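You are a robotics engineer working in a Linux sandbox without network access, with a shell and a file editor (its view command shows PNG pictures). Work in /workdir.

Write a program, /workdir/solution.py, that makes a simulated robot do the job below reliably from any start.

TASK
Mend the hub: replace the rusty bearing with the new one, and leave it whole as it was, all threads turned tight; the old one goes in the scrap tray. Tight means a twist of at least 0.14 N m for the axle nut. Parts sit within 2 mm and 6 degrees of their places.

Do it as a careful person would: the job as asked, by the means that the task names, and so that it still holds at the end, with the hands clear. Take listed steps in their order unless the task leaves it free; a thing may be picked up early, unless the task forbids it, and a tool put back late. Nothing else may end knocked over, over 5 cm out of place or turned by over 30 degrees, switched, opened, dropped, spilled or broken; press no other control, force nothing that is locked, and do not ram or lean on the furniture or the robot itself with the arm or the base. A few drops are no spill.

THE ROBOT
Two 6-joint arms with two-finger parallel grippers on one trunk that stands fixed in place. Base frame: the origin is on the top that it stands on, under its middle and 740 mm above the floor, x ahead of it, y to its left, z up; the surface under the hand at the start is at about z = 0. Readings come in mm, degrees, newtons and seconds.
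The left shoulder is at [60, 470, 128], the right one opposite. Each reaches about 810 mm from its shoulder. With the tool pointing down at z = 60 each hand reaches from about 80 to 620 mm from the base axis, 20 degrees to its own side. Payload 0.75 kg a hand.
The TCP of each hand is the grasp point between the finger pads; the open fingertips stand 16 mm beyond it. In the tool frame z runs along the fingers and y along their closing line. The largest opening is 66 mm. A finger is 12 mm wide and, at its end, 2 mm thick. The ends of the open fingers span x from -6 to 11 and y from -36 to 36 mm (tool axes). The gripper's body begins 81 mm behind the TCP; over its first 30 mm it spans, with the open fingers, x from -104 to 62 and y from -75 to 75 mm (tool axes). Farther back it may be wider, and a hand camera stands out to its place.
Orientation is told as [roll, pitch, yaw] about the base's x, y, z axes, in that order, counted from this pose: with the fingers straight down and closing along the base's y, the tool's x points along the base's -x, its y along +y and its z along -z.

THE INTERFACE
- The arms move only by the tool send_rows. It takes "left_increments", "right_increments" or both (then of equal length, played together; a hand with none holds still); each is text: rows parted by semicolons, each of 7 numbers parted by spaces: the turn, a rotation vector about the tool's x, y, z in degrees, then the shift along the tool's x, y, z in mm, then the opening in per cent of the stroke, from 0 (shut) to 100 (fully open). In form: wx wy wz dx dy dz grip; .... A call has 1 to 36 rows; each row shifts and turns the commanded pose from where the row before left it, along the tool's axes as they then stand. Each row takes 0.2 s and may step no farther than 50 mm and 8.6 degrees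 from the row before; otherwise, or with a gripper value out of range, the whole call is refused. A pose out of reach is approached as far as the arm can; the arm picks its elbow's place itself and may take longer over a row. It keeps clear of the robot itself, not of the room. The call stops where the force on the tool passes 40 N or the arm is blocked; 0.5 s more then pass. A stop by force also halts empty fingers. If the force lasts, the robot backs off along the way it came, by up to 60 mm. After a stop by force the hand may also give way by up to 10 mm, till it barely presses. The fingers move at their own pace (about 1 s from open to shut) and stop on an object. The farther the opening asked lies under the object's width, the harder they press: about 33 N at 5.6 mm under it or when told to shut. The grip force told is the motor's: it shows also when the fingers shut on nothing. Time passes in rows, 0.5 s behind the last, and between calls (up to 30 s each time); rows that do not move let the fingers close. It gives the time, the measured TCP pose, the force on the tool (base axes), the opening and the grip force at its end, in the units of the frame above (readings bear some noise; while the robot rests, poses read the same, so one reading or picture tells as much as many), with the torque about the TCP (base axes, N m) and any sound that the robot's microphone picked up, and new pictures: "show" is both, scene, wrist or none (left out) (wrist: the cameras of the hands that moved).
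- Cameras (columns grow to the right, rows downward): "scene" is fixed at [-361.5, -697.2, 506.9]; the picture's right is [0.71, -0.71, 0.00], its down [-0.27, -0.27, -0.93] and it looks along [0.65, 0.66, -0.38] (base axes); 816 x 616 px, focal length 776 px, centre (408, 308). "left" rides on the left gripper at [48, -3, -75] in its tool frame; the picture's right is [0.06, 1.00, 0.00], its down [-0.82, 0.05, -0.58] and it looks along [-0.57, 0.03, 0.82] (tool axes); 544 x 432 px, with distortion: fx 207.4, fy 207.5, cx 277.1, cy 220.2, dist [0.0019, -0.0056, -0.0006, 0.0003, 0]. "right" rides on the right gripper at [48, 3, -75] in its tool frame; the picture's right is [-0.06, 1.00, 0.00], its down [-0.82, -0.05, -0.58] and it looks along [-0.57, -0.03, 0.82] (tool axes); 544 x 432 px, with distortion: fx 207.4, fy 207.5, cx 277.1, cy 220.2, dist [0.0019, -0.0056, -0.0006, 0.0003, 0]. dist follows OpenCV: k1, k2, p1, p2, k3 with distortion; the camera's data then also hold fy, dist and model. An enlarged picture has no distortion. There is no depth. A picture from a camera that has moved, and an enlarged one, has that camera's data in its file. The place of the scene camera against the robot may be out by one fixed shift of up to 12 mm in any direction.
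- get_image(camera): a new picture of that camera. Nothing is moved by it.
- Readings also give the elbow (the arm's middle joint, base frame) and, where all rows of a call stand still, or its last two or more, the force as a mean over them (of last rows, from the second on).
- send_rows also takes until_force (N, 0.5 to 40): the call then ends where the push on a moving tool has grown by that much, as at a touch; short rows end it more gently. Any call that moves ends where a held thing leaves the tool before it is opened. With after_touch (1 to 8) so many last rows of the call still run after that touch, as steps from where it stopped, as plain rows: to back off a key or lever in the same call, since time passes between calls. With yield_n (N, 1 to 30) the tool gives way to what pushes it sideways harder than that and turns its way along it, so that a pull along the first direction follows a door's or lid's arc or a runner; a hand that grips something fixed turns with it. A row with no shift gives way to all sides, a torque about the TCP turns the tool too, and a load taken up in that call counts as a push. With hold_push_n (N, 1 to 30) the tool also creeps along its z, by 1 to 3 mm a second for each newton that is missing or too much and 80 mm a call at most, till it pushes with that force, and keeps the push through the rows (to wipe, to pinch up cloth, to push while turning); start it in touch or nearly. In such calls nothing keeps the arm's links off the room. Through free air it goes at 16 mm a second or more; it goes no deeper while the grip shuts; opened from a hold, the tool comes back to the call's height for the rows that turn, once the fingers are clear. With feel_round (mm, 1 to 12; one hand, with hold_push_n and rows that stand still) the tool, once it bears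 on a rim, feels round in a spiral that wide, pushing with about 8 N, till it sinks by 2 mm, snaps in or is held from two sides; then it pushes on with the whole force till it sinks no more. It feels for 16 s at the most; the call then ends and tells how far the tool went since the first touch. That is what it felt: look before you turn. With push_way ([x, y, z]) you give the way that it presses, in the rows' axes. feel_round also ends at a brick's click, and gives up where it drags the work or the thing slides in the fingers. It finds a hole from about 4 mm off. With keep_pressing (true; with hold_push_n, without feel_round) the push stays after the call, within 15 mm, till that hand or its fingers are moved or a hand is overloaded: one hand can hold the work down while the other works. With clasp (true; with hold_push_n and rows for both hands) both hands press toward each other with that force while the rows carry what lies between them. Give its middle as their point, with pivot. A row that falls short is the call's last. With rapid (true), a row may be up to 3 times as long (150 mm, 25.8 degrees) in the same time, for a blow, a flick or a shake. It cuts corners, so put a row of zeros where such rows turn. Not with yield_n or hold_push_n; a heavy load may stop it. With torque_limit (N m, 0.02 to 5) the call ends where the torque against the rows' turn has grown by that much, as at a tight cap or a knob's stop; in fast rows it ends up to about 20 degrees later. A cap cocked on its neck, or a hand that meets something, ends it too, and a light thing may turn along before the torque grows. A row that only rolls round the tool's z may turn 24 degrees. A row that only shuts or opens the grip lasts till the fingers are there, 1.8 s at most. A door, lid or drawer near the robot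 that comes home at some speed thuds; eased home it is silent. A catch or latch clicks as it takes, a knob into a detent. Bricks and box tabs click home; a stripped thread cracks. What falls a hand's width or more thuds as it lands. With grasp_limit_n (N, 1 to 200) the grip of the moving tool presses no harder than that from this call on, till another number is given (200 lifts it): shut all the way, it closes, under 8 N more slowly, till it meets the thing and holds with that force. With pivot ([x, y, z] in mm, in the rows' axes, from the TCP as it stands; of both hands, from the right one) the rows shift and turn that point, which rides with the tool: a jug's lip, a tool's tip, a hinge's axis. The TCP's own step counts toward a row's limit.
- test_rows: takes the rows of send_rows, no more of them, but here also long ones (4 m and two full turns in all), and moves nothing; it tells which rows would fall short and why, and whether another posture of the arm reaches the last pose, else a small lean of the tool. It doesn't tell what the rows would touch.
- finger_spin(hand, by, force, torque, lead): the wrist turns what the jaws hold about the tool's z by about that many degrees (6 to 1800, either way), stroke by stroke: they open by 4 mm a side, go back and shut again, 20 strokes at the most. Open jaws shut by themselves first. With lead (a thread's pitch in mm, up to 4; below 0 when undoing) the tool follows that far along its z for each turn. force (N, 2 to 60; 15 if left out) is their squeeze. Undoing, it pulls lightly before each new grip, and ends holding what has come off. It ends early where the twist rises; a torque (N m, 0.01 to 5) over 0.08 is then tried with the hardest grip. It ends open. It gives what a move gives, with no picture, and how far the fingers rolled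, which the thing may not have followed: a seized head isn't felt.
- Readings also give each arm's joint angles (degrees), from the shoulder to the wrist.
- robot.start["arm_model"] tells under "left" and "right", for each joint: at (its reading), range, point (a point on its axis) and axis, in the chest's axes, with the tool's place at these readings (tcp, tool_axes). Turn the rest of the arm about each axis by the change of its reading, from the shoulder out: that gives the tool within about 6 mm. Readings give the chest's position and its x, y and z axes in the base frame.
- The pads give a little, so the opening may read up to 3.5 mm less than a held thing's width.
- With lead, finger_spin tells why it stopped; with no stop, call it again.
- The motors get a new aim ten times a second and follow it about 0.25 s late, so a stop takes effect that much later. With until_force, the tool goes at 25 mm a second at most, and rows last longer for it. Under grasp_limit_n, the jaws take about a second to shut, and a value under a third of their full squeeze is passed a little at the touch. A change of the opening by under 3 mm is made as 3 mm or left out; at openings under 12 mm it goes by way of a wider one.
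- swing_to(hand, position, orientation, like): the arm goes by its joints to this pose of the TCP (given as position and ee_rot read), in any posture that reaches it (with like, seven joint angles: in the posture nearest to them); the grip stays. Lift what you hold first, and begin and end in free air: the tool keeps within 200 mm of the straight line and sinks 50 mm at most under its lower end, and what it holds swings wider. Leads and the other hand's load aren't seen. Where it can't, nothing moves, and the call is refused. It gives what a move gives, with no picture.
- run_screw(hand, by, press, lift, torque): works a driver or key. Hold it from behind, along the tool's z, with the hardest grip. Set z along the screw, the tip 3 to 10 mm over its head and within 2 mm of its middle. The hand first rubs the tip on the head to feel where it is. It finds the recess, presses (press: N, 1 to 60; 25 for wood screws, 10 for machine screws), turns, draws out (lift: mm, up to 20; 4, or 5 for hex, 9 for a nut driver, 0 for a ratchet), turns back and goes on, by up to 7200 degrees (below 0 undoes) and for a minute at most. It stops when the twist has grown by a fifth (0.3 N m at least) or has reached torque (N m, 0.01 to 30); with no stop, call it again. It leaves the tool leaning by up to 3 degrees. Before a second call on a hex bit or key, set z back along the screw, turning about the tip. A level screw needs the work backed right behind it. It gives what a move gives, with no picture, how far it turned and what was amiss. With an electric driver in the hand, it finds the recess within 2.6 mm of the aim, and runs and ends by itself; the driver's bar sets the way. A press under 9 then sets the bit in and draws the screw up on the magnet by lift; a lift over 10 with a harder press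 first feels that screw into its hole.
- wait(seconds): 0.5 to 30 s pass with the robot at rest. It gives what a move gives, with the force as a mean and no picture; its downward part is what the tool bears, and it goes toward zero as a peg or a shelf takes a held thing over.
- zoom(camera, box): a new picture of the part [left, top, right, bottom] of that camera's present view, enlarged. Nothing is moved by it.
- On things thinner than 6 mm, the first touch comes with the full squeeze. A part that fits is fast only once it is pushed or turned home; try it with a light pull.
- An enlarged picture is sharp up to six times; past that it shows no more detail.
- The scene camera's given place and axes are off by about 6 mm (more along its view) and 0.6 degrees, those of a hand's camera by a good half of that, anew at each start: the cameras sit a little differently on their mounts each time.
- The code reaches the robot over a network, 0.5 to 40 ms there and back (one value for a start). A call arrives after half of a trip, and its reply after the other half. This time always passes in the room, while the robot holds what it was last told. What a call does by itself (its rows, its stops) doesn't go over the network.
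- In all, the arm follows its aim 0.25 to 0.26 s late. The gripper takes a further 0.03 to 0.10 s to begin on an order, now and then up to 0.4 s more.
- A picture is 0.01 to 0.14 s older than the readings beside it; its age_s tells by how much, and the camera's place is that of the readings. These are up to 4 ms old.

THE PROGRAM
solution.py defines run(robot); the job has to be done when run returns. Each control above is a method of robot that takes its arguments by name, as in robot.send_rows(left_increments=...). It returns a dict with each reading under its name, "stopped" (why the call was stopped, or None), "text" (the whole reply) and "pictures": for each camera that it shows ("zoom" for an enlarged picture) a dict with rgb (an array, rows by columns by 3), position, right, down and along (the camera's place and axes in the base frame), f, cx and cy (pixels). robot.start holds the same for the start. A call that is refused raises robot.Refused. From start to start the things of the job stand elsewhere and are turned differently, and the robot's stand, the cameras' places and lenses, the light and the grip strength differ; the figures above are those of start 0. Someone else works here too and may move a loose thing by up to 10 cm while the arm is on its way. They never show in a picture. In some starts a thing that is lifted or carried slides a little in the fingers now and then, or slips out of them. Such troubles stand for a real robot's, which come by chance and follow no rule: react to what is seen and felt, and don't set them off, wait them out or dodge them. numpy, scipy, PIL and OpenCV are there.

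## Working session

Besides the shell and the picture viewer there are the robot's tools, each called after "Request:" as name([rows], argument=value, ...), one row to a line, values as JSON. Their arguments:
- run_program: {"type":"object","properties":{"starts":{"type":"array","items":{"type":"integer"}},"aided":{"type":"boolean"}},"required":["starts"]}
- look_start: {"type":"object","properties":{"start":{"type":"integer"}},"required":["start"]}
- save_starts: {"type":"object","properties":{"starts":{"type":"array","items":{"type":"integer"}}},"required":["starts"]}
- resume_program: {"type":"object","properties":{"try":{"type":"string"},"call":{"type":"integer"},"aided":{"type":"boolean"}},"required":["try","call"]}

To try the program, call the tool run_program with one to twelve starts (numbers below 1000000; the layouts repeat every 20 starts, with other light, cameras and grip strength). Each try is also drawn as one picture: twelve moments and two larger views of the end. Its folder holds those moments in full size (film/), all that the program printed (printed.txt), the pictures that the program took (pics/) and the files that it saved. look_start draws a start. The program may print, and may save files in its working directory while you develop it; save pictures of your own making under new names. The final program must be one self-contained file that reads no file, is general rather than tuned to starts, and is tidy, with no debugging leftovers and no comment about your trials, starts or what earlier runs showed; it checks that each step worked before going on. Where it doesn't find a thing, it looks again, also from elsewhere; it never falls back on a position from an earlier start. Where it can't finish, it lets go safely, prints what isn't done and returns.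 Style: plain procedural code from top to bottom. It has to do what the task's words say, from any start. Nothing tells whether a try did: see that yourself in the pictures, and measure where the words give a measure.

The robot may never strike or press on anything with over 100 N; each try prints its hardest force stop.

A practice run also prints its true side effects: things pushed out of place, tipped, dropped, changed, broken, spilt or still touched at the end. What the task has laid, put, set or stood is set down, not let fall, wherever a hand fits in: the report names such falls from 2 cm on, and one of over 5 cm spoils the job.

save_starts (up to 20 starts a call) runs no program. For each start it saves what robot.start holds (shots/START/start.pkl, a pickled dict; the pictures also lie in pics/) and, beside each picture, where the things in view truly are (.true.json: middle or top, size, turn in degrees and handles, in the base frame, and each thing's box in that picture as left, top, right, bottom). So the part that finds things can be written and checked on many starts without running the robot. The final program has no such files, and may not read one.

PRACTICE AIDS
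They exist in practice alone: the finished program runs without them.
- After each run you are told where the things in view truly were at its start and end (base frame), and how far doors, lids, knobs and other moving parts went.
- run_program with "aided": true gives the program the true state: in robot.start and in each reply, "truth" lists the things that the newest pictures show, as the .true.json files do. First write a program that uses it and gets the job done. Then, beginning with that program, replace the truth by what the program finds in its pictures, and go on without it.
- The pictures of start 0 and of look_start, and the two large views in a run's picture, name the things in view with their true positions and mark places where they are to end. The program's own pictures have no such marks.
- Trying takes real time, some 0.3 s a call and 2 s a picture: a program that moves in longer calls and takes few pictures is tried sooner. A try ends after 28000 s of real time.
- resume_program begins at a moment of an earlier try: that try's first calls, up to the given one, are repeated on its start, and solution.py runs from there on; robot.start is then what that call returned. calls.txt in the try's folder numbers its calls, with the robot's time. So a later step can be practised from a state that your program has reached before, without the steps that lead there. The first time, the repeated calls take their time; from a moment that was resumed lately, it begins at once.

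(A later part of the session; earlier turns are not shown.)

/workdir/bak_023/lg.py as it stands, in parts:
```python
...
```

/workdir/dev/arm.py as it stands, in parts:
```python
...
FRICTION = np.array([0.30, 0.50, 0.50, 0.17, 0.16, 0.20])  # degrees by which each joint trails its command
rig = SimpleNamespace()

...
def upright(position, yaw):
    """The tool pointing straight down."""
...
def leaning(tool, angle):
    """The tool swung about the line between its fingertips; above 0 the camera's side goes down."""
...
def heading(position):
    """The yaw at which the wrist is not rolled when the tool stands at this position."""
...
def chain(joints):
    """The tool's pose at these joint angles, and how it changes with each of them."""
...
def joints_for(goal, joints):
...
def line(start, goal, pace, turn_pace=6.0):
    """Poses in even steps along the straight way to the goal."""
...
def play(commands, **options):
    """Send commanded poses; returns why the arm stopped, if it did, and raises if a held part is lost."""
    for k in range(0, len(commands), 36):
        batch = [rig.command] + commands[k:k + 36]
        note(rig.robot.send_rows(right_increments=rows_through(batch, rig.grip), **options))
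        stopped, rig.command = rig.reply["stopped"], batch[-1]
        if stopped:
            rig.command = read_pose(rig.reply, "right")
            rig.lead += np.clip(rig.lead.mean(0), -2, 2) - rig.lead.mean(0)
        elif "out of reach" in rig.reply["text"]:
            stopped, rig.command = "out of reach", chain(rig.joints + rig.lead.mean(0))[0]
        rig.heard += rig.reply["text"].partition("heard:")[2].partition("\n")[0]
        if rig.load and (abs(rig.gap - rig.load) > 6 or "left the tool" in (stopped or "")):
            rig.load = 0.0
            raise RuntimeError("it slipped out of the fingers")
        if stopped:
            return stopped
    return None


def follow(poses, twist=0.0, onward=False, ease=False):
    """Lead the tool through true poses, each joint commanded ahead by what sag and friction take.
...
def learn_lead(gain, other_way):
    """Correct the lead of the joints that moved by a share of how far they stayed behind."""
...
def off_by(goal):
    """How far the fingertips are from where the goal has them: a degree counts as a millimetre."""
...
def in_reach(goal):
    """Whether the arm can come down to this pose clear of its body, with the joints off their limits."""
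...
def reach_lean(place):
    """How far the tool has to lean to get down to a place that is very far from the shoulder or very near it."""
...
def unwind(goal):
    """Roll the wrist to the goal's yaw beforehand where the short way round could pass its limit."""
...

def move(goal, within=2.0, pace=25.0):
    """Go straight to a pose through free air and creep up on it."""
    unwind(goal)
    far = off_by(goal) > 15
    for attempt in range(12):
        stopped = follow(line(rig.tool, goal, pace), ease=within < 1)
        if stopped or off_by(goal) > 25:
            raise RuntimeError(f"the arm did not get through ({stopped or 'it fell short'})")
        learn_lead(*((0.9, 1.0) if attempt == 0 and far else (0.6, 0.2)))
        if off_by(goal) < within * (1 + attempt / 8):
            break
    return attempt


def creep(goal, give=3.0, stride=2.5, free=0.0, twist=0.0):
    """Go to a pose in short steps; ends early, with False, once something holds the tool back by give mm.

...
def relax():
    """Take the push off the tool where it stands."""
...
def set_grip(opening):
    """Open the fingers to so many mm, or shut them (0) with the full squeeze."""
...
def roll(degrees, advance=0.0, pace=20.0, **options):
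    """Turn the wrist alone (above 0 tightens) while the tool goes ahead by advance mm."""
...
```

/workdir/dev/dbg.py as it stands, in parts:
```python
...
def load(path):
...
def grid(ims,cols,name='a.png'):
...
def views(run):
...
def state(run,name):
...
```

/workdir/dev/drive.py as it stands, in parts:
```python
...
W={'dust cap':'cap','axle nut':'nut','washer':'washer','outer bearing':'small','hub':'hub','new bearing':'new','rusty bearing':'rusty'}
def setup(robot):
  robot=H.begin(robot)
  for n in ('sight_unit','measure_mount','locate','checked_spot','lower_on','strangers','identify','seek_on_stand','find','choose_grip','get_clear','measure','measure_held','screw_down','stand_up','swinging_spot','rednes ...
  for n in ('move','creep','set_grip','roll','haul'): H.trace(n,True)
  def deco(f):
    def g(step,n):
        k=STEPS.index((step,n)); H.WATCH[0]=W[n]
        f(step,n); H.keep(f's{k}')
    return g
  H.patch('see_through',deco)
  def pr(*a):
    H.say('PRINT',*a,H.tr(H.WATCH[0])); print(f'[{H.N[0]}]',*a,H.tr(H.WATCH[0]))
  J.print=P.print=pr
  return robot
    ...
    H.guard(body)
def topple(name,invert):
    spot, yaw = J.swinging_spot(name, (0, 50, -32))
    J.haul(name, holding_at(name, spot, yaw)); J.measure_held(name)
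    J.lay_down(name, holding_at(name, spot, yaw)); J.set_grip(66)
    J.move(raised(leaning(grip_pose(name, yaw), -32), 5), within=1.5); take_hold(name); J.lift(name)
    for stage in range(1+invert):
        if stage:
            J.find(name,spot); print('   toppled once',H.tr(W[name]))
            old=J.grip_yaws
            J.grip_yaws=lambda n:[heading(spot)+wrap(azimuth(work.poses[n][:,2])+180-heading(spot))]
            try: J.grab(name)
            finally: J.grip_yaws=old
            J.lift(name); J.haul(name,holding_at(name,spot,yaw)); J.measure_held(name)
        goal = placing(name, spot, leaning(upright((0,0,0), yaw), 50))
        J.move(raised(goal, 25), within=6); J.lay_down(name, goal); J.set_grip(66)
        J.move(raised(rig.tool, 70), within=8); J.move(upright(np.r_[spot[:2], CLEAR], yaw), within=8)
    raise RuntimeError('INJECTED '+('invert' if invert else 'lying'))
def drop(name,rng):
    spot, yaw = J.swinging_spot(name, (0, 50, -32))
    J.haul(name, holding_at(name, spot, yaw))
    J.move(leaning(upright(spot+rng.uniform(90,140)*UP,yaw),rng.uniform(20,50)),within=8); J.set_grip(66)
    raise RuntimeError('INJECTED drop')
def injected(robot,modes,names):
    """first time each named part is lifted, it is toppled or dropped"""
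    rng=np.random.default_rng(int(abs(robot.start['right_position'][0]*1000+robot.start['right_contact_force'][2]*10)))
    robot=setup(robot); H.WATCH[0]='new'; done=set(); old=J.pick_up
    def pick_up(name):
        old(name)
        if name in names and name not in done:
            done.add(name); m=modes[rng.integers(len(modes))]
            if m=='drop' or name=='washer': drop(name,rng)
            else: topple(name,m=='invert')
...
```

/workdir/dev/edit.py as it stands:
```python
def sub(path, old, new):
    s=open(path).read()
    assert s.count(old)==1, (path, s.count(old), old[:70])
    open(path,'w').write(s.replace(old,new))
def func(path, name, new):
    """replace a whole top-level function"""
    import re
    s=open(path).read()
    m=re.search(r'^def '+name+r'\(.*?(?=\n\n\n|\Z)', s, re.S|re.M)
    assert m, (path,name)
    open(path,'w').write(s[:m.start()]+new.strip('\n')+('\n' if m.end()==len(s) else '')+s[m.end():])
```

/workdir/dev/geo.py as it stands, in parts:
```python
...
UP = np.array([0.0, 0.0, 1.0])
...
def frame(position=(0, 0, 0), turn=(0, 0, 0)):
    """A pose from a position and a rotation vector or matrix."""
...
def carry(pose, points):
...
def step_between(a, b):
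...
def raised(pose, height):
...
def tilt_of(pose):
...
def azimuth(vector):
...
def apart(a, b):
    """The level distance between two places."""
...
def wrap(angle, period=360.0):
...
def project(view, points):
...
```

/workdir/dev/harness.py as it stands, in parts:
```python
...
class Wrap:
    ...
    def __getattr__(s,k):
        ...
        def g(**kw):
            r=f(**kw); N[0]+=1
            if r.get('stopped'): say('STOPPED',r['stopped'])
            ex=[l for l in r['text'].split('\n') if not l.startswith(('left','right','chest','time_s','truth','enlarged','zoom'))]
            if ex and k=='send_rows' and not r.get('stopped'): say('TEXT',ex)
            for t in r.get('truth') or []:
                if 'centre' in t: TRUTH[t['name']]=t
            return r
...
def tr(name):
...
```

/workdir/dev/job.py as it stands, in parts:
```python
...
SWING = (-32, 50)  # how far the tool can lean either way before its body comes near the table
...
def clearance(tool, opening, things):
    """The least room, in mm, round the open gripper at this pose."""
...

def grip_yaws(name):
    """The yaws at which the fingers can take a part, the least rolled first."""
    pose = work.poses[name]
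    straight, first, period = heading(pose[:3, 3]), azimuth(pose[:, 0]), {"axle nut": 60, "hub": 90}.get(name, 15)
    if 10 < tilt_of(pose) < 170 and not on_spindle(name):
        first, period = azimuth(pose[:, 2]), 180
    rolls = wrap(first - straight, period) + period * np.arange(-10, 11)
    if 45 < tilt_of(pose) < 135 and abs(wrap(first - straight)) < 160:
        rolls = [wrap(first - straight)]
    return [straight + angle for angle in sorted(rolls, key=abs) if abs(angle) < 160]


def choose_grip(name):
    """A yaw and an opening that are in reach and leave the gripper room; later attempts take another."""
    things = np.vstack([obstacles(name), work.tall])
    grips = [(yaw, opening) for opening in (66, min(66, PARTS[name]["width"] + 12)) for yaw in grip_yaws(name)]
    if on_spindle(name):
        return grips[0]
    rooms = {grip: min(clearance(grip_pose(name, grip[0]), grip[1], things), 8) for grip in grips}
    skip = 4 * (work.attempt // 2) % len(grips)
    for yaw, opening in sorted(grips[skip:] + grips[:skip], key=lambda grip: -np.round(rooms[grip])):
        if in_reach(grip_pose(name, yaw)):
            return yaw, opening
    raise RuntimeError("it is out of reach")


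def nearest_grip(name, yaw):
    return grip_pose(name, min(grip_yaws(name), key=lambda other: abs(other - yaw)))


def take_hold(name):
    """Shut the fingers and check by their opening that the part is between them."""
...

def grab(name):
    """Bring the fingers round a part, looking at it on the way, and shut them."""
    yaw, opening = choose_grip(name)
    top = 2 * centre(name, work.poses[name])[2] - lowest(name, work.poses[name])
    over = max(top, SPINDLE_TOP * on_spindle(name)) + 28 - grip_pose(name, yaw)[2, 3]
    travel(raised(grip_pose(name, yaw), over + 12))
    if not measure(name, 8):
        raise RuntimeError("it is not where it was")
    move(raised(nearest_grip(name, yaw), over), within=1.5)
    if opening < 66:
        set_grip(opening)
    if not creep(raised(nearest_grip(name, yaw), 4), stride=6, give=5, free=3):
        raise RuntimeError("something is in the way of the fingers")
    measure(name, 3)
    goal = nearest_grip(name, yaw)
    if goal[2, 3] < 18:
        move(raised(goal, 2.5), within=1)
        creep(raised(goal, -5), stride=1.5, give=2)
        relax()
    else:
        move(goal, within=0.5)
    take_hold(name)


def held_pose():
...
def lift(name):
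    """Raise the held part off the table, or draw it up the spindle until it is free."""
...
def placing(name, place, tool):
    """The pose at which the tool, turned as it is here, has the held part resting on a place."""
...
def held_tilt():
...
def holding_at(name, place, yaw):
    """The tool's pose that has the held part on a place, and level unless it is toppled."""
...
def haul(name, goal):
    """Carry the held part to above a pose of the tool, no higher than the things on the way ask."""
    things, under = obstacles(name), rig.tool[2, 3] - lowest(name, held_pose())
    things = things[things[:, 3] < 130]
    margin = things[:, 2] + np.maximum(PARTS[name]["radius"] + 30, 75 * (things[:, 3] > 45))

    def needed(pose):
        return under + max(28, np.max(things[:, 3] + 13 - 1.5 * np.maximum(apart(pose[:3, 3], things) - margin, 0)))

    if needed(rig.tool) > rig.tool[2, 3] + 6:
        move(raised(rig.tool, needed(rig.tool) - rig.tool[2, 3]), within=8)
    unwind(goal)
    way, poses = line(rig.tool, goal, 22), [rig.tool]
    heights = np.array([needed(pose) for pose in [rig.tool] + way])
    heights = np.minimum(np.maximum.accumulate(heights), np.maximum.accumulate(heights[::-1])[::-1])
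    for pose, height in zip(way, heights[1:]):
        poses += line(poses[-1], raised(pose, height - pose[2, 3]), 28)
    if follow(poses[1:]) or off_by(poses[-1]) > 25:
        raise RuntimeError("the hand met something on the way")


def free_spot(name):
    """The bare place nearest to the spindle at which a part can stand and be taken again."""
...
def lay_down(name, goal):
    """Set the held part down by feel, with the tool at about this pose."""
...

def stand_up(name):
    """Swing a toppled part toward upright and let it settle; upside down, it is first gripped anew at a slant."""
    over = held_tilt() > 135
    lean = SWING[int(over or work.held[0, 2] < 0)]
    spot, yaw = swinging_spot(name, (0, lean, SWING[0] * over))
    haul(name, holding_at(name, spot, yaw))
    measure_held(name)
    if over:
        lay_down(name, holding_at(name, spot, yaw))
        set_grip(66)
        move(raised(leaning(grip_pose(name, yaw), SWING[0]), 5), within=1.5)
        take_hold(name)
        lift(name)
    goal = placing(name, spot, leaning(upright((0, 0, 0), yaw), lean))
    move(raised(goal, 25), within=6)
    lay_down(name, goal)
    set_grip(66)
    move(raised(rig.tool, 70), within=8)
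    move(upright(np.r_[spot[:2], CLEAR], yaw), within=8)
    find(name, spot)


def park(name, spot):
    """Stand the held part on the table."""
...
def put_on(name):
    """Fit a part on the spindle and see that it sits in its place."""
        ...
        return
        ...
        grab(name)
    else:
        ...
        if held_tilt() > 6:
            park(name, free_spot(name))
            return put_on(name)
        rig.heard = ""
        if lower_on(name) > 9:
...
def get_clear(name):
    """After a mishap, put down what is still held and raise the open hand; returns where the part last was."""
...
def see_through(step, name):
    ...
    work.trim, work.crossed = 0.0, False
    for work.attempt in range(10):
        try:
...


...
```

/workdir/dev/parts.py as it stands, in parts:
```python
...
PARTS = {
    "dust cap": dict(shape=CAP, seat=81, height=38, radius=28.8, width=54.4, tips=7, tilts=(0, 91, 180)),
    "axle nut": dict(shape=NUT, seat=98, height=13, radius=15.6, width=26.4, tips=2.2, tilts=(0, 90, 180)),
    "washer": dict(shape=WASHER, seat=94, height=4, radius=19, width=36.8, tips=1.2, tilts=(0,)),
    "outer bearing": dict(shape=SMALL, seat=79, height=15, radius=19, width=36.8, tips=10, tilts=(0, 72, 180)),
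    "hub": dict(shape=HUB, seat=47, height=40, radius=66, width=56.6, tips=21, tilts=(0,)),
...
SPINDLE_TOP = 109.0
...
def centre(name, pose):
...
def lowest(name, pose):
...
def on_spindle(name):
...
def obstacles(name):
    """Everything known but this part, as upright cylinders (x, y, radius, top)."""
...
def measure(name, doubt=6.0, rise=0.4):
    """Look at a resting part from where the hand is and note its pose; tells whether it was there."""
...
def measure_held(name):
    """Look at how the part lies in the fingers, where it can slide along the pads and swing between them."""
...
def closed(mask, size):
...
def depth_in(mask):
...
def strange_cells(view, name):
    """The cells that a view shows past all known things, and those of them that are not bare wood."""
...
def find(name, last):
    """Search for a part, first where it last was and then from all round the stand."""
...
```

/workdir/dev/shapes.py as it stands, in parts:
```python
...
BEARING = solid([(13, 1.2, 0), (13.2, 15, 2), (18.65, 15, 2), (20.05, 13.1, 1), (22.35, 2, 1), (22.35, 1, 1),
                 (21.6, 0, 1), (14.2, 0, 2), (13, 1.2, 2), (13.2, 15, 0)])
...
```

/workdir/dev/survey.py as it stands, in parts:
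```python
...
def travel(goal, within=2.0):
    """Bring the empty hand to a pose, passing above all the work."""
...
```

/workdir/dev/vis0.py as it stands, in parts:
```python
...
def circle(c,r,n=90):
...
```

```bash
cd /workdir/dev && python - <<'EOF'
from edit import *
func('arm.py','move','''
def move(goal, within=2.0, pace=25.0):
    """Go straight to a pose through free air and creep up on it."""
    unwind(goal)
    far = off_by(goal) > 15
    for attempt in range(12):
        stopped = follow(line(rig.tool, goal, pace), ease=within < 1)
        if off_by(goal) > {None: 25, OUT_OF_REACH: 4 * within}.get(stopped, 0):
            raise RuntimeError(f"the arm did not get through ({stopped or 'it fell short'})")
        if stopped or rig.reply["right_contact_force"][2] > 18:
            break
        learn_lead(*((0.9, 1.0) if attempt == 0 and far else (0.6, 0.2)))
        if off_by(goal) < within * (1 + attempt / 8):
            break
    return attempt
''')
sub('arm.py','''        elif "out of reach" in rig.reply["text"]:
            stopped, rig.command = "out of reach", chain''','''        elif OUT_OF_REACH in rig.reply["text"]:
            stopped, rig.command = OUT_OF_REACH, chain''')
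sub('arm.py','rig = SimpleNamespace()','OUT_OF_REACH = "out of reach"\nrig = SimpleNamespace()')
sub('job.py','''    if follow(poses[1:]) or off_by(poses[-1]) > 25:''','''    if follow(poses[1:]) not in (None, OUT_OF_REACH) or off_by(poses[-1]) > 25:''')
func('job.py','grip_pose','''
def grip_pose(name, yaw, slant=0.0):
    """Where the tool grips a part: with the middle of the fingertips on it, or for the nut with the wrist's axis."""
    part, pose = PARTS[name], work.poses[name]
    tips = part["tips"] + work.trim if on_spindle(name) else max(part["tips"], 0)
    place = carry(pose, (0, 0, tips + 2))
    if tilt_of(pose) > 45:
        place = carry(pose, (0, 0, part["tips"] + 4))
        place[2] = max(place[2] - 3, lowest(name, pose) + 2)
    tool = leaning(upright(place + 14 * UP, yaw), slant or reach_lean(place) * np.cos(np.radians(yaw - heading(place))))
    return tool if name == "axle nut" else tool @ frame((-1, 0, 0))
''')
func('job.py','grip_yaws','''
def grip_yaws(name):
    """The yaws at which the fingers can take a part, the least rolled first."""
    pose = work.poses[name]
    straight, first, period = heading(pose[:3, 3]), azimuth(pose[:, 0]), {"axle nut": 60, "hub": 90}.get(name, 15)
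    if 45 < tilt_of(pose) < 135:
        return [straight + np.clip(wrap(azimuth(pose[:, 2]) - straight), -162, 162)]
    if 10 < tilt_of(pose) < 170 and not on_spindle(name):
        first, period = azimuth(pose[:, 2]), 180
    rolls = wrap(first - straight, period) + period * np.arange(-10, 11)
    return [straight + angle for angle in sorted(rolls, key=abs) if abs(angle) < 160]
''')
func('job.py','choose_grip','''
def choose_grip(name):
    """A yaw, slant and opening that are in reach and leave the gripper room; later attempts take another.

    A part that is upside down is best gripped at a slant, from which it can be swung further.
    """
    if on_spindle(name):
        return grip_yaws(name)[0], 0, 66
    things, yaws = np.vstack([obstacles(name), work.tall]), np.roll(grip_yaws(name), -4 * (work.attempt // 2))
    slants = (SWING[0], 0) if tilt_of(work.poses[name]) > 135 and name != "rusty bearing" else (0,)
    grips = [(yaw, slant, opening) for slant in slants for opening in (66, min(66, PARTS[name]["width"] + 13))
             for yaw in yaws]
    rooms = [np.round(min(clearance(grip_pose(name, yaw, slant), opening, things), 8)) for yaw, slant, opening in grips]
    for k in np.argsort(np.negative(rooms), kind="stable"):
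        if in_reach(grip_pose(name, *grips[k][:2])):
            return grips[k]
    raise RuntimeError("it is out of reach")
''')
func('job.py','nearest_grip','''
def nearest_grip(name, yaw, slant):
    return grip_pose(name, min(grip_yaws(name), key=lambda other: abs(other - yaw)), slant)
''')
func('job.py','grab','''
def grab(name):
    """Bring the fingers round a part, looking at it on the way, and shut them."""
    yaw, slant, opening = choose_grip(name)
    top = 2 * centre(name, work.poses[name])[2] - lowest(name, work.poses[name])
    over = max(top, SPINDLE_TOP * on_spindle(name)) + 28 - grip_pose(name, yaw)[2, 3]
    travel(raised(grip_pose(name, yaw, slant), over + 12))
    if not measure(name, 8):
        raise RuntimeError("it is not where it was")
    move(raised(nearest_grip(name, yaw, slant), over), within=1.5)
    if opening < 66:
        set_grip(opening)
    if not creep(raised(nearest_grip(name, yaw, slant), 4 - slant / 10), stride=6, give=5, free=3):
        raise RuntimeError("something is in the way of the fingers")
    measure(name, 3)
    goal = nearest_grip(name, yaw, slant)
    if carry(goal, (0, 0, 14))[2] < 4:
        move(raised(goal, 2.5 - slant / 10), within=1)
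        creep(raised(goal, -5), stride=1.5, give=2)
        relax()
    else:
        move(goal, within=0.5)
    take_hold(name)
''')
func('job.py','stand_up','''
def stand_up(name):
    """Swing a toppled part toward upright and let it settle; from upside down that takes more than one go."""
    spot, yaw = swinging_spot(name)
    haul(name, holding_at(name, spot, yaw))
    measure_held(name)
    lean = SWING[1] if held_tilt() < 165 else 0
    if PARTS[name]["shape"] is BEARING and held_tilt() > 135:
        lean = min(lean, held_tilt() - PARTS[name]["tilts"][1] - 3)  # it stays on its side only if laid there gently
    goal = placing(name, spot, leaning(upright((0, 0, 0), yaw), lean))
    move(raised(goal, 25), within=6)
    lay_down(name, goal)
    set_grip(66)
    raise RuntimeError("it had toppled")
''')
func('job.py','swinging_spot','''
def swinging_spot(name):
    """A bare place and a yaw at which the gripper has the most room to swing either way."""
    things, found = np.vstack([obstacles(name), work.tall]), []
    places = CELLS[::7, ::7][depth_in(closed(work.bare, 3))[::7, ::7] > 55]
    for spot in places[(apart(places[:, None], things) > things[:, 2] + 55).all(1)]:
        for yaw in heading(spot) + np.arange(-120, 121, 30):
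            tools = [leaning(upright(spot + 30 * UP, yaw), lean) for lean in (0, *SWING)]
            room = min(clearance(tool, 66, things) for tool in tools)
            found.append((min(room, 30) - abs(yaw - heading(spot)) / 40, spot, yaw, tools))
    for room, spot, yaw, tools in sorted(found, key=lambda entry: -entry[0]):
        if room > 3 and all(in_reach(tool) for tool in tools):
            return spot, yaw
    raise RuntimeError("there is no room to stand it up")
''')
sub('job.py','''            park(name, free_spot(name))
            return put_on(name)
''','''            park(name, free_spot(name))
            raise RuntimeError("it had to be gripped anew")
''')
sub('job.py','for work.attempt in range(10):','for work.attempt in range(14):')
sub('harness.py',"r=f(**kw); N[0]+=1","r=f(**kw); N[0]+=1\n            if N[0]>2600: raise KeyError('too many calls')")
func('drive.py','topple','''
def topple(name,invert):
    def swing():
        spot, yaw = J.swinging_spot(name)
        J.haul(name, holding_at(name, spot, yaw)); J.measure_held(name)
        goal = placing(name, spot, leaning(upright((0,0,0), yaw), 50))
        J.move(raised(goal, 25), within=6); J.lay_down(name, goal); J.set_grip(66)
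        J.find(name,J.get_clear(name)); print('   toppled',H.tr(W[name]))
    J.park(name,J.swinging_spot(name)[0])
    old=J.choose_grip
    def cg(n):
        things=np.vstack([obstacles(name), work.tall])
        y=max([y for y in grip_yaws(n) if in_reach(grip_pose(n,y,-32))],key=lambda y:min(10,clearance(grip_pose(n,y,-32),66,things))); return y,-32,66
    J.choose_grip=cg
    try: J.grab(name)
    finally: J.choose_grip=old
    J.lift(name); swing()
    if invert and 45<tilt_of(work.poses[name])<135:
        old=J.grip_yaws
        J.grip_yaws=lambda n:[heading(work.poses[n][:3,3])+wrap(azimuth(work.poses[n][:,2])+180-heading(work.poses[n][:3,3]))]
        try: J.grab(name)
        finally: J.grip_yaws=old
        J.lift(name); swing()
    raise RuntimeError('INJECTED '+('invert' if invert else 'lying'))


''') if False else None
s=open('drive.py').read()
a=s.index('def topple'); b=s.index('def drop')
s=s[:a]+'''def topple(name,invert):
    def swing():
        spot, yaw = J.swinging_spot(name)
        J.haul(name, holding_at(name, spot, yaw)); J.measure_held(name)
        goal = placing(name, spot, leaning(upright((0,0,0), yaw), 50))
        J.move(raised(goal, 25), within=6); J.lay_down(name, goal); J.set_grip(66)
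        J.find(name,J.get_clear(name)); print('   toppled',H.tr(W[name]))
    J.park(name,J.swinging_spot(name)[0])
    old=J.choose_grip
    def cg(n):
        things=np.vstack([obstacles(name), work.tall])
        y=max([y for y in grip_yaws(n) if in_reach(grip_pose(n,y,-32))],key=lambda y:min(10,clearance(grip_pose(n,y,-32),66,things))); return y,-32,66
    J.choose_grip=cg; t=PARTS[name]['tips']; PARTS[name]['tips']=min(t,7)
    try: J.grab(name)
    finally: J.choose_grip=old; PARTS[name]['tips']=t
    J.lift(name); swing()
    if invert and 45<tilt_of(work.poses[name])<135:
        old=J.grip_yaws
        J.grip_yaws=lambda n:[heading(work.poses[n][:3,3])+wrap(azimuth(work.poses[n][:,2])+180-heading(work.poses[n][:3,3]))]
        try: J.grab(name)
        finally: J.grip_yaws=old
        J.lift(name); swing()
    raise RuntimeError('INJECTED '+('invert' if invert else 'lying'))
'''+s[b:].replace('swinging_spot(name, (0, 50, -32))','swinging_spot(name)')
s=s.replace("if m=='drop' or name=='washer':","if m=='drop' or name in('washer','outer bearing'):")
open('drive.py','w').write(s)
EOF
python -c "import job"
```

```text
(no output)
```

Request:
run_program(starts=[239,246,240,247], aided=true)

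```text
start 239: the program ran to its end; ended at 1728 s after 1623 calls; force stops 0; side effects: none; picture: runs/028_start239/film.png
truly, at the start (base frame, mm): new bearing middle [68.0, -315.0, 8.0], turned -148.0 degrees; trailer hub middle [175.0, -100.0, 67.0], turned -90.0 degrees; dust cap middle [175.0, -100.0, 100.0], turned -90.0 degrees; scrap tray top [205.0, 130.0, 4.0], turned -90.0 degrees; fuse holder middle [270.0, 645.0, 10.0], turned -90.0 degrees; pushrod middle [280.0, -640.0, 42.0], turned -90.0 degrees
truly, at the end (base frame, mm): trailer hub middle [175.0, -99.0, 67.0], turned -89.0 degrees; dust cap middle [175.0, -99.0, 100.0], turned 15.0 degrees; rusty bearing middle [207.0, 117.0, 12.0], turned -89.0 degrees; scrap tray top [205.0, 130.0, 4.0], turned -90.0 degrees; scrap tray middle [205.0, 130.0, 14.0], turned -90.0 degrees; fuse holder middle [270.0, 645.0, 10.0], turned -90.0 degrees; leaflet middle [547.0, -13.0, 133.0], turned -103.0 degrees
   toppled /dust  305 -309 28 t91 y-76
   toppled /dust  291 -312 19 t180 y-3
[192] dust cap: INJECTED invert /dust  291 -312 19 t180 y-3
[237] dust cap: it had toppled /dust  302 -304 28 t91 y-83
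[282] dust cap: it had toppled /dust  260 -308 19 t0 y166
   toppled /axle  312 -339 14 t90 y-31
   toppled /axle  302 -337 7 t180 y58
[534] axle nut: INJECTED invert /axle  302 -337 7 t180 y58
[586] axle nut: it had toppled /axle  309 -343 14 t90 y-32
[630] axle nut: it had toppled /axle  304 -339 7 t0 y-127
[771] outer bearing: INJECTED drop /small 304 -334 97 t39 y-103
[787] outer bearing: it is not where it was /small 292 -310 8 t180 y57
[836] outer bearing: it had toppled /small 287 -362 8 t0 y151
   toppled /new b 290 -363 8 t180 y127
[1119] new bearing: INJECTED lying /new b 290 -363 8 t180 y127
[1160] new bearing: it had toppled /new b 307 -333 21 t117 y157
[1197] new bearing: it had toppled /new b 304 -332 21 t108 y-166
[1237] new bearing: it had toppled /new b 297 -346 8 t0 y75
[1623] The hub is mended. /dust  175 -99 100 t0 y15

start 246: the program ran to its end; ended at 24 s after 26 calls; force stops 0; side effects: none; picture: runs/028_start246/film.png
truly, at the start (base frame, mm): new bearing middle [69.0, -329.0, 8.0], turned 136.0 degrees; trailer hub middle [175.0, -100.0, 67.0], turned -90.0 degrees; dust cap middle [175.0, -100.0, 100.0], turned -90.0 degrees; scrap tray top [205.0, 130.0, 4.0], turned -90.0 degrees; fuse holder middle [270.0, 645.0, 10.0], turned -90.0 degrees; leaflet middle [540.0, -258.0, 133.0], turned -69.0 degrees
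truly, at the end (base frame, mm): new bearing middle [69.0, -329.0, 8.0], turned 136.0 degrees; trailer hub middle [175.0, -100.0, 67.0], turned -90.0 degrees; dust cap middle [175.0, -100.0, 100.0], turned -90.0 degrees; scrap tray top [205.0, 130.0, 4.0], turned -90.0 degrees; scrap tray middle [205.0, 130.0, 14.0], turned -90.0 degrees; fuse holder middle [270.0, 645.0, 10.0], turned -90.0 degrees; leaflet middle [540.0, -258.0, 133.0], turned -69.0 degrees
[26] Stopped: the arm did not get through (it fell short). Not done: look for the new bearing, take off the dust cap, take off the axle nut, take off the washer, take off the outer bearing, take off the hub, take off the rusty bearing, put on the new bearing, put on the hub, put on the outer bearing, put on the washer, put on the axle nut, put on the dust cap. /new b 69 -329 8 t0 y136

start 240: the program ran to its end; ended at 1632 s after 1582 calls; force stops 0; side effects: none; picture: runs/028_start240/film.png
truly, at the start (base frame, mm): new bearing middle [134.0, -224.0, 8.0], turned 44.0 degrees; trailer hub middle [175.0, -100.0, 67.0], turned -90.0 degrees; dust cap middle [175.0, -100.0, 100.0], turned -90.0 degrees; leaflet middle [533.0, -214.0, 133.0], turned -90.0 degrees; fuse holder middle [270.0, 645.0, 10.0], turned -90.0 degrees; pushrod middle [280.0, -640.0, 42.0], turned -90.0 degrees; pushrod middle [280.0, -680.0, 42.0], turned -90.0 degrees
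truly, at the end (base frame, mm): trailer hub middle [175.0, -100.0, 67.0], turned -89.0 degrees; dust cap middle [175.0, -100.0, 100.0], turned -71.0 degrees; rusty bearing middle [204.0, 108.0, 12.0], turned -88.0 degrees; scrap tray top [205.0, 130.0, 4.0], turned -90.0 degrees; scrap tray middle [205.0, 130.0, 14.0], turned -90.0 degrees; fuse holder middle [270.0, 645.0, 10.0], turned -90.0 degrees; leaflet middle [533.0, -214.0, 133.0], turned -90.0 degrees
   toppled /dust  300 -261 28 t91 y-14
[153] dust cap: INJECTED lying /dust  300 -261 28 t91 y-14
[200] dust cap: it had toppled /dust  297 -295 19 t0 y87
   toppled /axle  309 -267 14 t90 y-20
   toppled /axle  298 -263 7 t180 y11
[455] axle nut: INJECTED invert /axle  298 -263 7 t180 y11
[507] axle nut: it had toppled /axle  306 -265 14 t90 y161
[553] axle nut: it had toppled /axle  300 -263 7 t0 y-169
[680] outer bearing: INJECTED drop /small 287 -343 123 t32 y-73
[725] outer bearing: it had toppled /small 279 -379 8 t0 y-178
   toppled /new b 272 -377 8 t180 y180
[1022] new bearing: INJECTED lying /new b 272 -377 8 t180 y180
[1061] new bearing: it had toppled /new b 246 -326 8 t180 y-75
[1101] new bearing: it had toppled /new b 251 -324 8 t180 y39
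[1143] new bearing: it had toppled /new b 266 -341 21 t108 y52
[1191] new bearing: it had toppled /new b 268 -358 8 t0 y-18
[1582] The hub is mended. /dust  175 -100 100 t0 y-71

start 247: the program ran to its end; ended at 1560 s after 1437 calls; force stops 0; side effects: none; picture: runs/028_start247/film.png
truly, at the start (base frame, mm): trailer hub middle [175.0, -200.0, 67.0], turned -90.0 degrees; dust cap middle [175.0, -200.0, 100.0], turned -90.0 degrees; scrap tray top [205.0, 30.0, 4.0], turned -90.0 degrees; fuse holder middle [270.0, 545.0, 10.0], turned -90.0 degrees; leaflet middle [527.0, -296.0, 133.0], turned -100.0 degrees; pushrod middle [280.0, -740.0, 42.0], turned -90.0 degrees; leaflet middle [624.0, 780.0, 133.0], turned -90.0 degrees; pushrod middle [280.0, -780.0, 42.0], turned -90.0 degrees
truly, at the end (base frame, mm): trailer hub middle [175.0, -199.0, 67.0], turned -89.0 degrees; dust cap middle [175.0, -199.0, 100.0], turned 70.0 degrees; rusty bearing middle [202.0, 14.0, 12.0], turned -76.0 degrees; scrap tray top [205.0, 30.0, 4.0], turned -90.0 degrees; fuse holder middle [270.0, 545.0, 10.0], turned -90.0 degrees; scrap tray middle [205.0, 30.0, 14.0], turned -90.0 degrees; leaflet middle [568.0, -297.0, 133.0], turned -90.0 degrees; leaflet middle [624.0, 780.0, 133.0], turned -90.0 degrees
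   toppled /dust  307 -435 27 t91 y-132
[162] dust cap: INJECTED lying /dust  307 -435 27 t91 y-132
[209] dust cap: it had toppled /dust  281 -417 19 t0 y23
   toppled /axle  314 -435 14 t90 y37
[420] axle nut: INJECTED lying /axle  314 -435 14 t90 y37
[469] axle nut: it had toppled /axle  307 -439 7 t0 y-173
[502] axle nut: it cannot be found /axle  307 -439 7 t0 y-173
[633] outer bearing: INJECTED drop /small 340 -304 8 t180 y34
[682] outer bearing: it had toppled /small 312 -425 8 t0 y-35
   toppled /new b 330 -439 23 t83 y134
[971] new bearing: INJECTED lying /new b 330 -439 23 t83 y134
[1012] new bearing: it had toppled /new b 328 -441 21 t108 y7
[1060] new bearing: it had toppled /new b 336 -456 8 t0 y19
[1437] The hub is mended. /dust  175 -199 100 t0 y70
```

```bash
cd /workdir/dev; python lg.py 028_start246 18 27 'move|TEXT|STOP|sight'; F=steps Q=1 python lg.py 028_start246 19 27 | cut -c1-230;  python lg.py 028_start247 469 503 'view|strangers|recognise \(axle|identify' | cut -c1-130; python - <<'EOF'
import pickle
for r in ('028_start247','028_start239'):
  V=pickle.load(open(f'/workdir/runs/{r}/views.pkl','rb')); last=None
  for i,v in enumerate(V):
    t=v['truth'].get('leaflet')
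    if t and t['centre'][1]<500 and (t['centre'],t['yaw'])!=last: print(r,i,v['call'],t['centre'],t['yaw'],v['tool'][:3,3].round()); last=(t['centre'],t['yaw'])
EOF
```

```text
[26] move ([223.5 27.9 240.0 0 0 -108.2]) RAISED the arm did not get through (it fell short) /new b 69 -329 8 t0 y136 
[19] 6 [296.3 -131.8 201.4 0.28 -0.06 -123.5] gap 66.1 F [-1.9, -4.1, -1.1] Tz 0.12 /new b 69 -329 8 t0 y136 # [-0.04 -0.30 0.12 0.30 -0.48 0.46] [-0.03 -0.29 0.64 -0.28 -0.51 -105.1] [1.0 1.0 -1.0 0 1.0 -1.0] 
[20] 8 [220.8 21.2 232.7 0.32 0.24 -107.6] gap 66.1 F [-3.5, -11.7, -3.7] Tz -0.01 /new b 69 -329 8 t0 y136 # [0.11 -2.1 3.1 0.43 -2.1 -0.07] [0.03 16.3 -33.5 -0.24 16.9 0.53] [1.0 1.0 -1.0 0 1.0 -1.0] 
[21] 1 [220.5 20.5 227.7 0.59 1.2 -107.7] gap 66.1 F [-5.3, -16.3, -8.0] Tz 0.16 /new b 69 -329 8 t0 y136 # [-0.18 -1.6 2.4 0.34 -1.5 0.77] [0.01 14.9 -31.9 -0.20 15.6 0.43] [0 1.0 -1.0 -1.0 1.0 1.0] 
[22] 1 [220.7 20.2 224.0 0.68 1.8 -108.5] gap 66.1 F [-3.0, -9.0, -2.3] Tz 0.15 /new b 69 -329 8 t0 y136 # [-0.19 -1.9 3.1 0.37 -1.9 0.33] [0 14.6 -32.1 -0.08 15.5 -0.32] [0 1.0 -1.0 -1.0 1.0 1.0] 
[23] 1 [221.2 21.1 216.8 0.83 2.2 -108.4] gap 66.1 F [2.9, 9.4, 3.8] Tz -0.06 /new b 69 -329 8 t0 y136 # [-0.16 -1.6 1.7 0.31 -0.59 -0.19] [0.03 14.9 -34.0 -0.11 16.8 -0.22] [0 1.0 -1.0 -1.0 1.0 -1.0] 
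[24] 1 [220.4 19.5 217.6 0.91 2.7 -108.3] gap 66.1 F [-1.9, -7.3, -1.9] Tz -0.02 /new b 69 -329 8 t0 y136 # [-0.22 -1.7 2.6 0.35 -1.3 -0.20] [-0.03 14.7 -33.5 -0.03 16.0 -0.13] [0 1.0 -1.0 -1.0 1.0 -1.0] 
[25] 1 [220.3 18.6 215.4 1.1 3.2 -108.0] gap 66.1 F [-2.7, -7.5, -2.8] Tz -0.15 /new b 69 -329 8 t0 y136 # [-0.20 -1.7 2.6 0.56 -1.4 -0.04] [0 14.7 -34.1 -0.03 16.0 0.19] [0 1.0 -1.0 0 1.0 -1.0] 
[26] 2 [222.0 21.9 211.9 1.3 4.5 -108.0] gap 66.1 F [4.4, 15.7, 2.8] Tz -0.11 /new b 69 -329 8 t0 y136 # [-0.19 -4.2 5.1 0.53 -2.6 0.26] [0 -6.8 8.0 0.15 -5.9 0.20] [0 -1.0 1.0 0 -1.0 1.0] 
[475] view 68 
[475] strangers . -> ([245.3 -183.4 0]) 
[477] view 69 
[477] recognise (axle nut, {}, ([245.3 -183.4 0]), (0, 90, 180), 25) -> ([241.7 -203.9 13.8 56.4 -10.2 -100.2], 1.0, 2.5) 
[479] view 70 
[479] identify (axle nut, [245.3 -183.4 0]) -> False 
[481] view 71 
[481] strangers . -> () 
[483] view 72 
[483] strangers . -> () 
[485] view 73 
[485] strangers . -> ([16.8 -367.1 0]) 
[487] view 74 
[487] recognise (axle nut, {}, ([16.8 -367.1 0]), (0, 90, 180), 25) -> ([26.7 -365.3 13.8 0.51 -57.3 0.32], 0.43, -0.18) 
[487] identify (axle nut, [16.8 -367.1 0]) -> False 
[489] view 75 
[489] strangers . -> () 
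[491] view 76 
[491] strangers . -> () 
[493] view 77 
[493] strangers . -> () 
[495] view 78 
[495] strangers . -> () 
[497] view 79 
[497] strangers . -> () 
[500] view 80 
[500] strangers . -> ([55.9 -78.7 0]) 
[502] view 81 
[502] recognise (axle nut, {}, ([55.9 -78.7 0]), (0, 90, 180), 25) -> ([64.3 -104.5 -0.03 -0.05 0 -5.1], 0.30, -1.2) 
[502] identify (axle nut, [55.9 -78.7 0]) -> False 
028_start247 38 188 [551.0, -299.0, 133.0] -94.0 [ 312. -436.   41.]
028_start239 2 5 [545.0, -14.0, 133.0] -103.0 [ 166. -152.  227.]
028_start239 28 132 [547.0, -13.0, 133.0] -103.0 [ 317. -308.   50.]
```

```bash
cd /workdir/dev && python lg.py 028_start247 0 1100 'swinging|choose_grip \(dust' | cut -c1-130 | head -12;  python lg.py 028_start239 0 300 'swinging|choose_grip \(dust' | cut -c1-130 | head; cat > v14.py <<'EOF'
from dbg import *
from job import *
ims=[]
for run,lf in (('028_start247',(527,-296,-100)),('028_start239',(545,-14,-103))):
    state(run,'s0')
    m=np.zeros(work.bare.shape+(3,),np.uint8); m[work.seen]=(90,90,90); m[work.bare]=(60,140,200); m[work.large]=(255,255,255)
    m=cv2.resize(m,None,fx=2,fy=2,interpolation=0)
    P=lambda p:(int((p[1]+500)/1.5),int((p[0]+90)/1.5))
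    for p in work.tall: cv2.circle(m,P(p),1,(0,0,255),-1)
    c=carry(frame((lf[0],lf[1],0),(0,0,lf[2])),[(210,96,0),(210,-96,0),(-210,-96,0),(-210,96,0)])
    cv2.polylines(m,[np.array([P(p) for p in c])],True,(0,255,0))
    ims.append(m)
A=views('028_start247'); state('028_start247','s1'); work.poses.pop('axle nut')
for k in (68,83):
    v=A[k]; seen,strange=strange_cells(v,'axle nut')
    im=v['rgb'][:,:,::-1].copy()
    for u,w in project(v,CELLS[strange]): cv2.circle(im,(int(u),int(w)),0,(0,255,0),-1)
    ims.append(im)
grid(ims,2)
for z in (16,100,155,200,240,270):
    print(z,[r for r in range(400,700,5) if joints_for(upright((60+r,-470,z),0),np.array([0,20,60,0,80,0.]))[2]>28 and np.abs(step_between(chain(joints_for(upright((60+r,-470,z),0),np.array([0,20,60,0,80,0.])))[0],upright((60+r,-470,z),0))).max()<1][-1])
EOF
python v14.py
```

```text
[39] choose_grip (dust cap) -> (60.4, 0, 66) 
[80] swinging_spot (dust cap) -> ([309.0 -437.0 0], -52.5) 
[138] swinging_spot (dust cap) -> ([309.0 -437.0 0], -52.5) 
[175] choose_grip (dust cap) -> (136.6, 0, 66) 
[196] swinging_spot (dust cap) -> ([309.0 -437.0 0], -52.5) 
[222] choose_grip (dust cap) -> (50.5, 0, 66) 
[351] swinging_spot (axle nut) -> ([309.0 -395.0 0], 76.7) 
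[396] swinging_spot (axle nut) -> ([309.0 -437.0 0], -52.5) 
[457] swinging_spot (axle nut) -> ([309.0 -437.0 0], -52.5) 
[630] swinging_spot (outer bearing) -> ([309.0 -395.0 0], 76.7) 
[670] swinging_spot (outer bearing) -> ([309.0 -395.0 0], 76.7) 
[891] swinging_spot (new bearing) -> ([330.0 -437.0 0], 97.0) 
[36] choose_grip (dust cap) -> (75.5, 0, 66) 
[74] swinging_spot (dust cap) -> ([309.0 -311.0 0], 2.6) 
[130] swinging_spot (dust cap) -> ([309.0 -311.0 0], 2.6) 
[152] choose_grip (dust cap) -> (2.8, 0, 66) 
[171] swinging_spot (dust cap) -> ([309.0 -311.0 0], 2.6) 
[205] choose_grip (dust cap) -> (27.9, -32, 66) 
[225] swinging_spot (dust cap) -> ([309.0 -311.0 0], 2.6) 
[250] choose_grip (dust cap) -> (4.2, 0, 66) 
[271] swinging_spot (dust cap) -> ([309.0 -311.0 0], 2.6) 
[295] choose_grip (dust cap) -> (76.0, 0, 66) 
16 590
100 570
155 550
200 530
240 510
270 490
```

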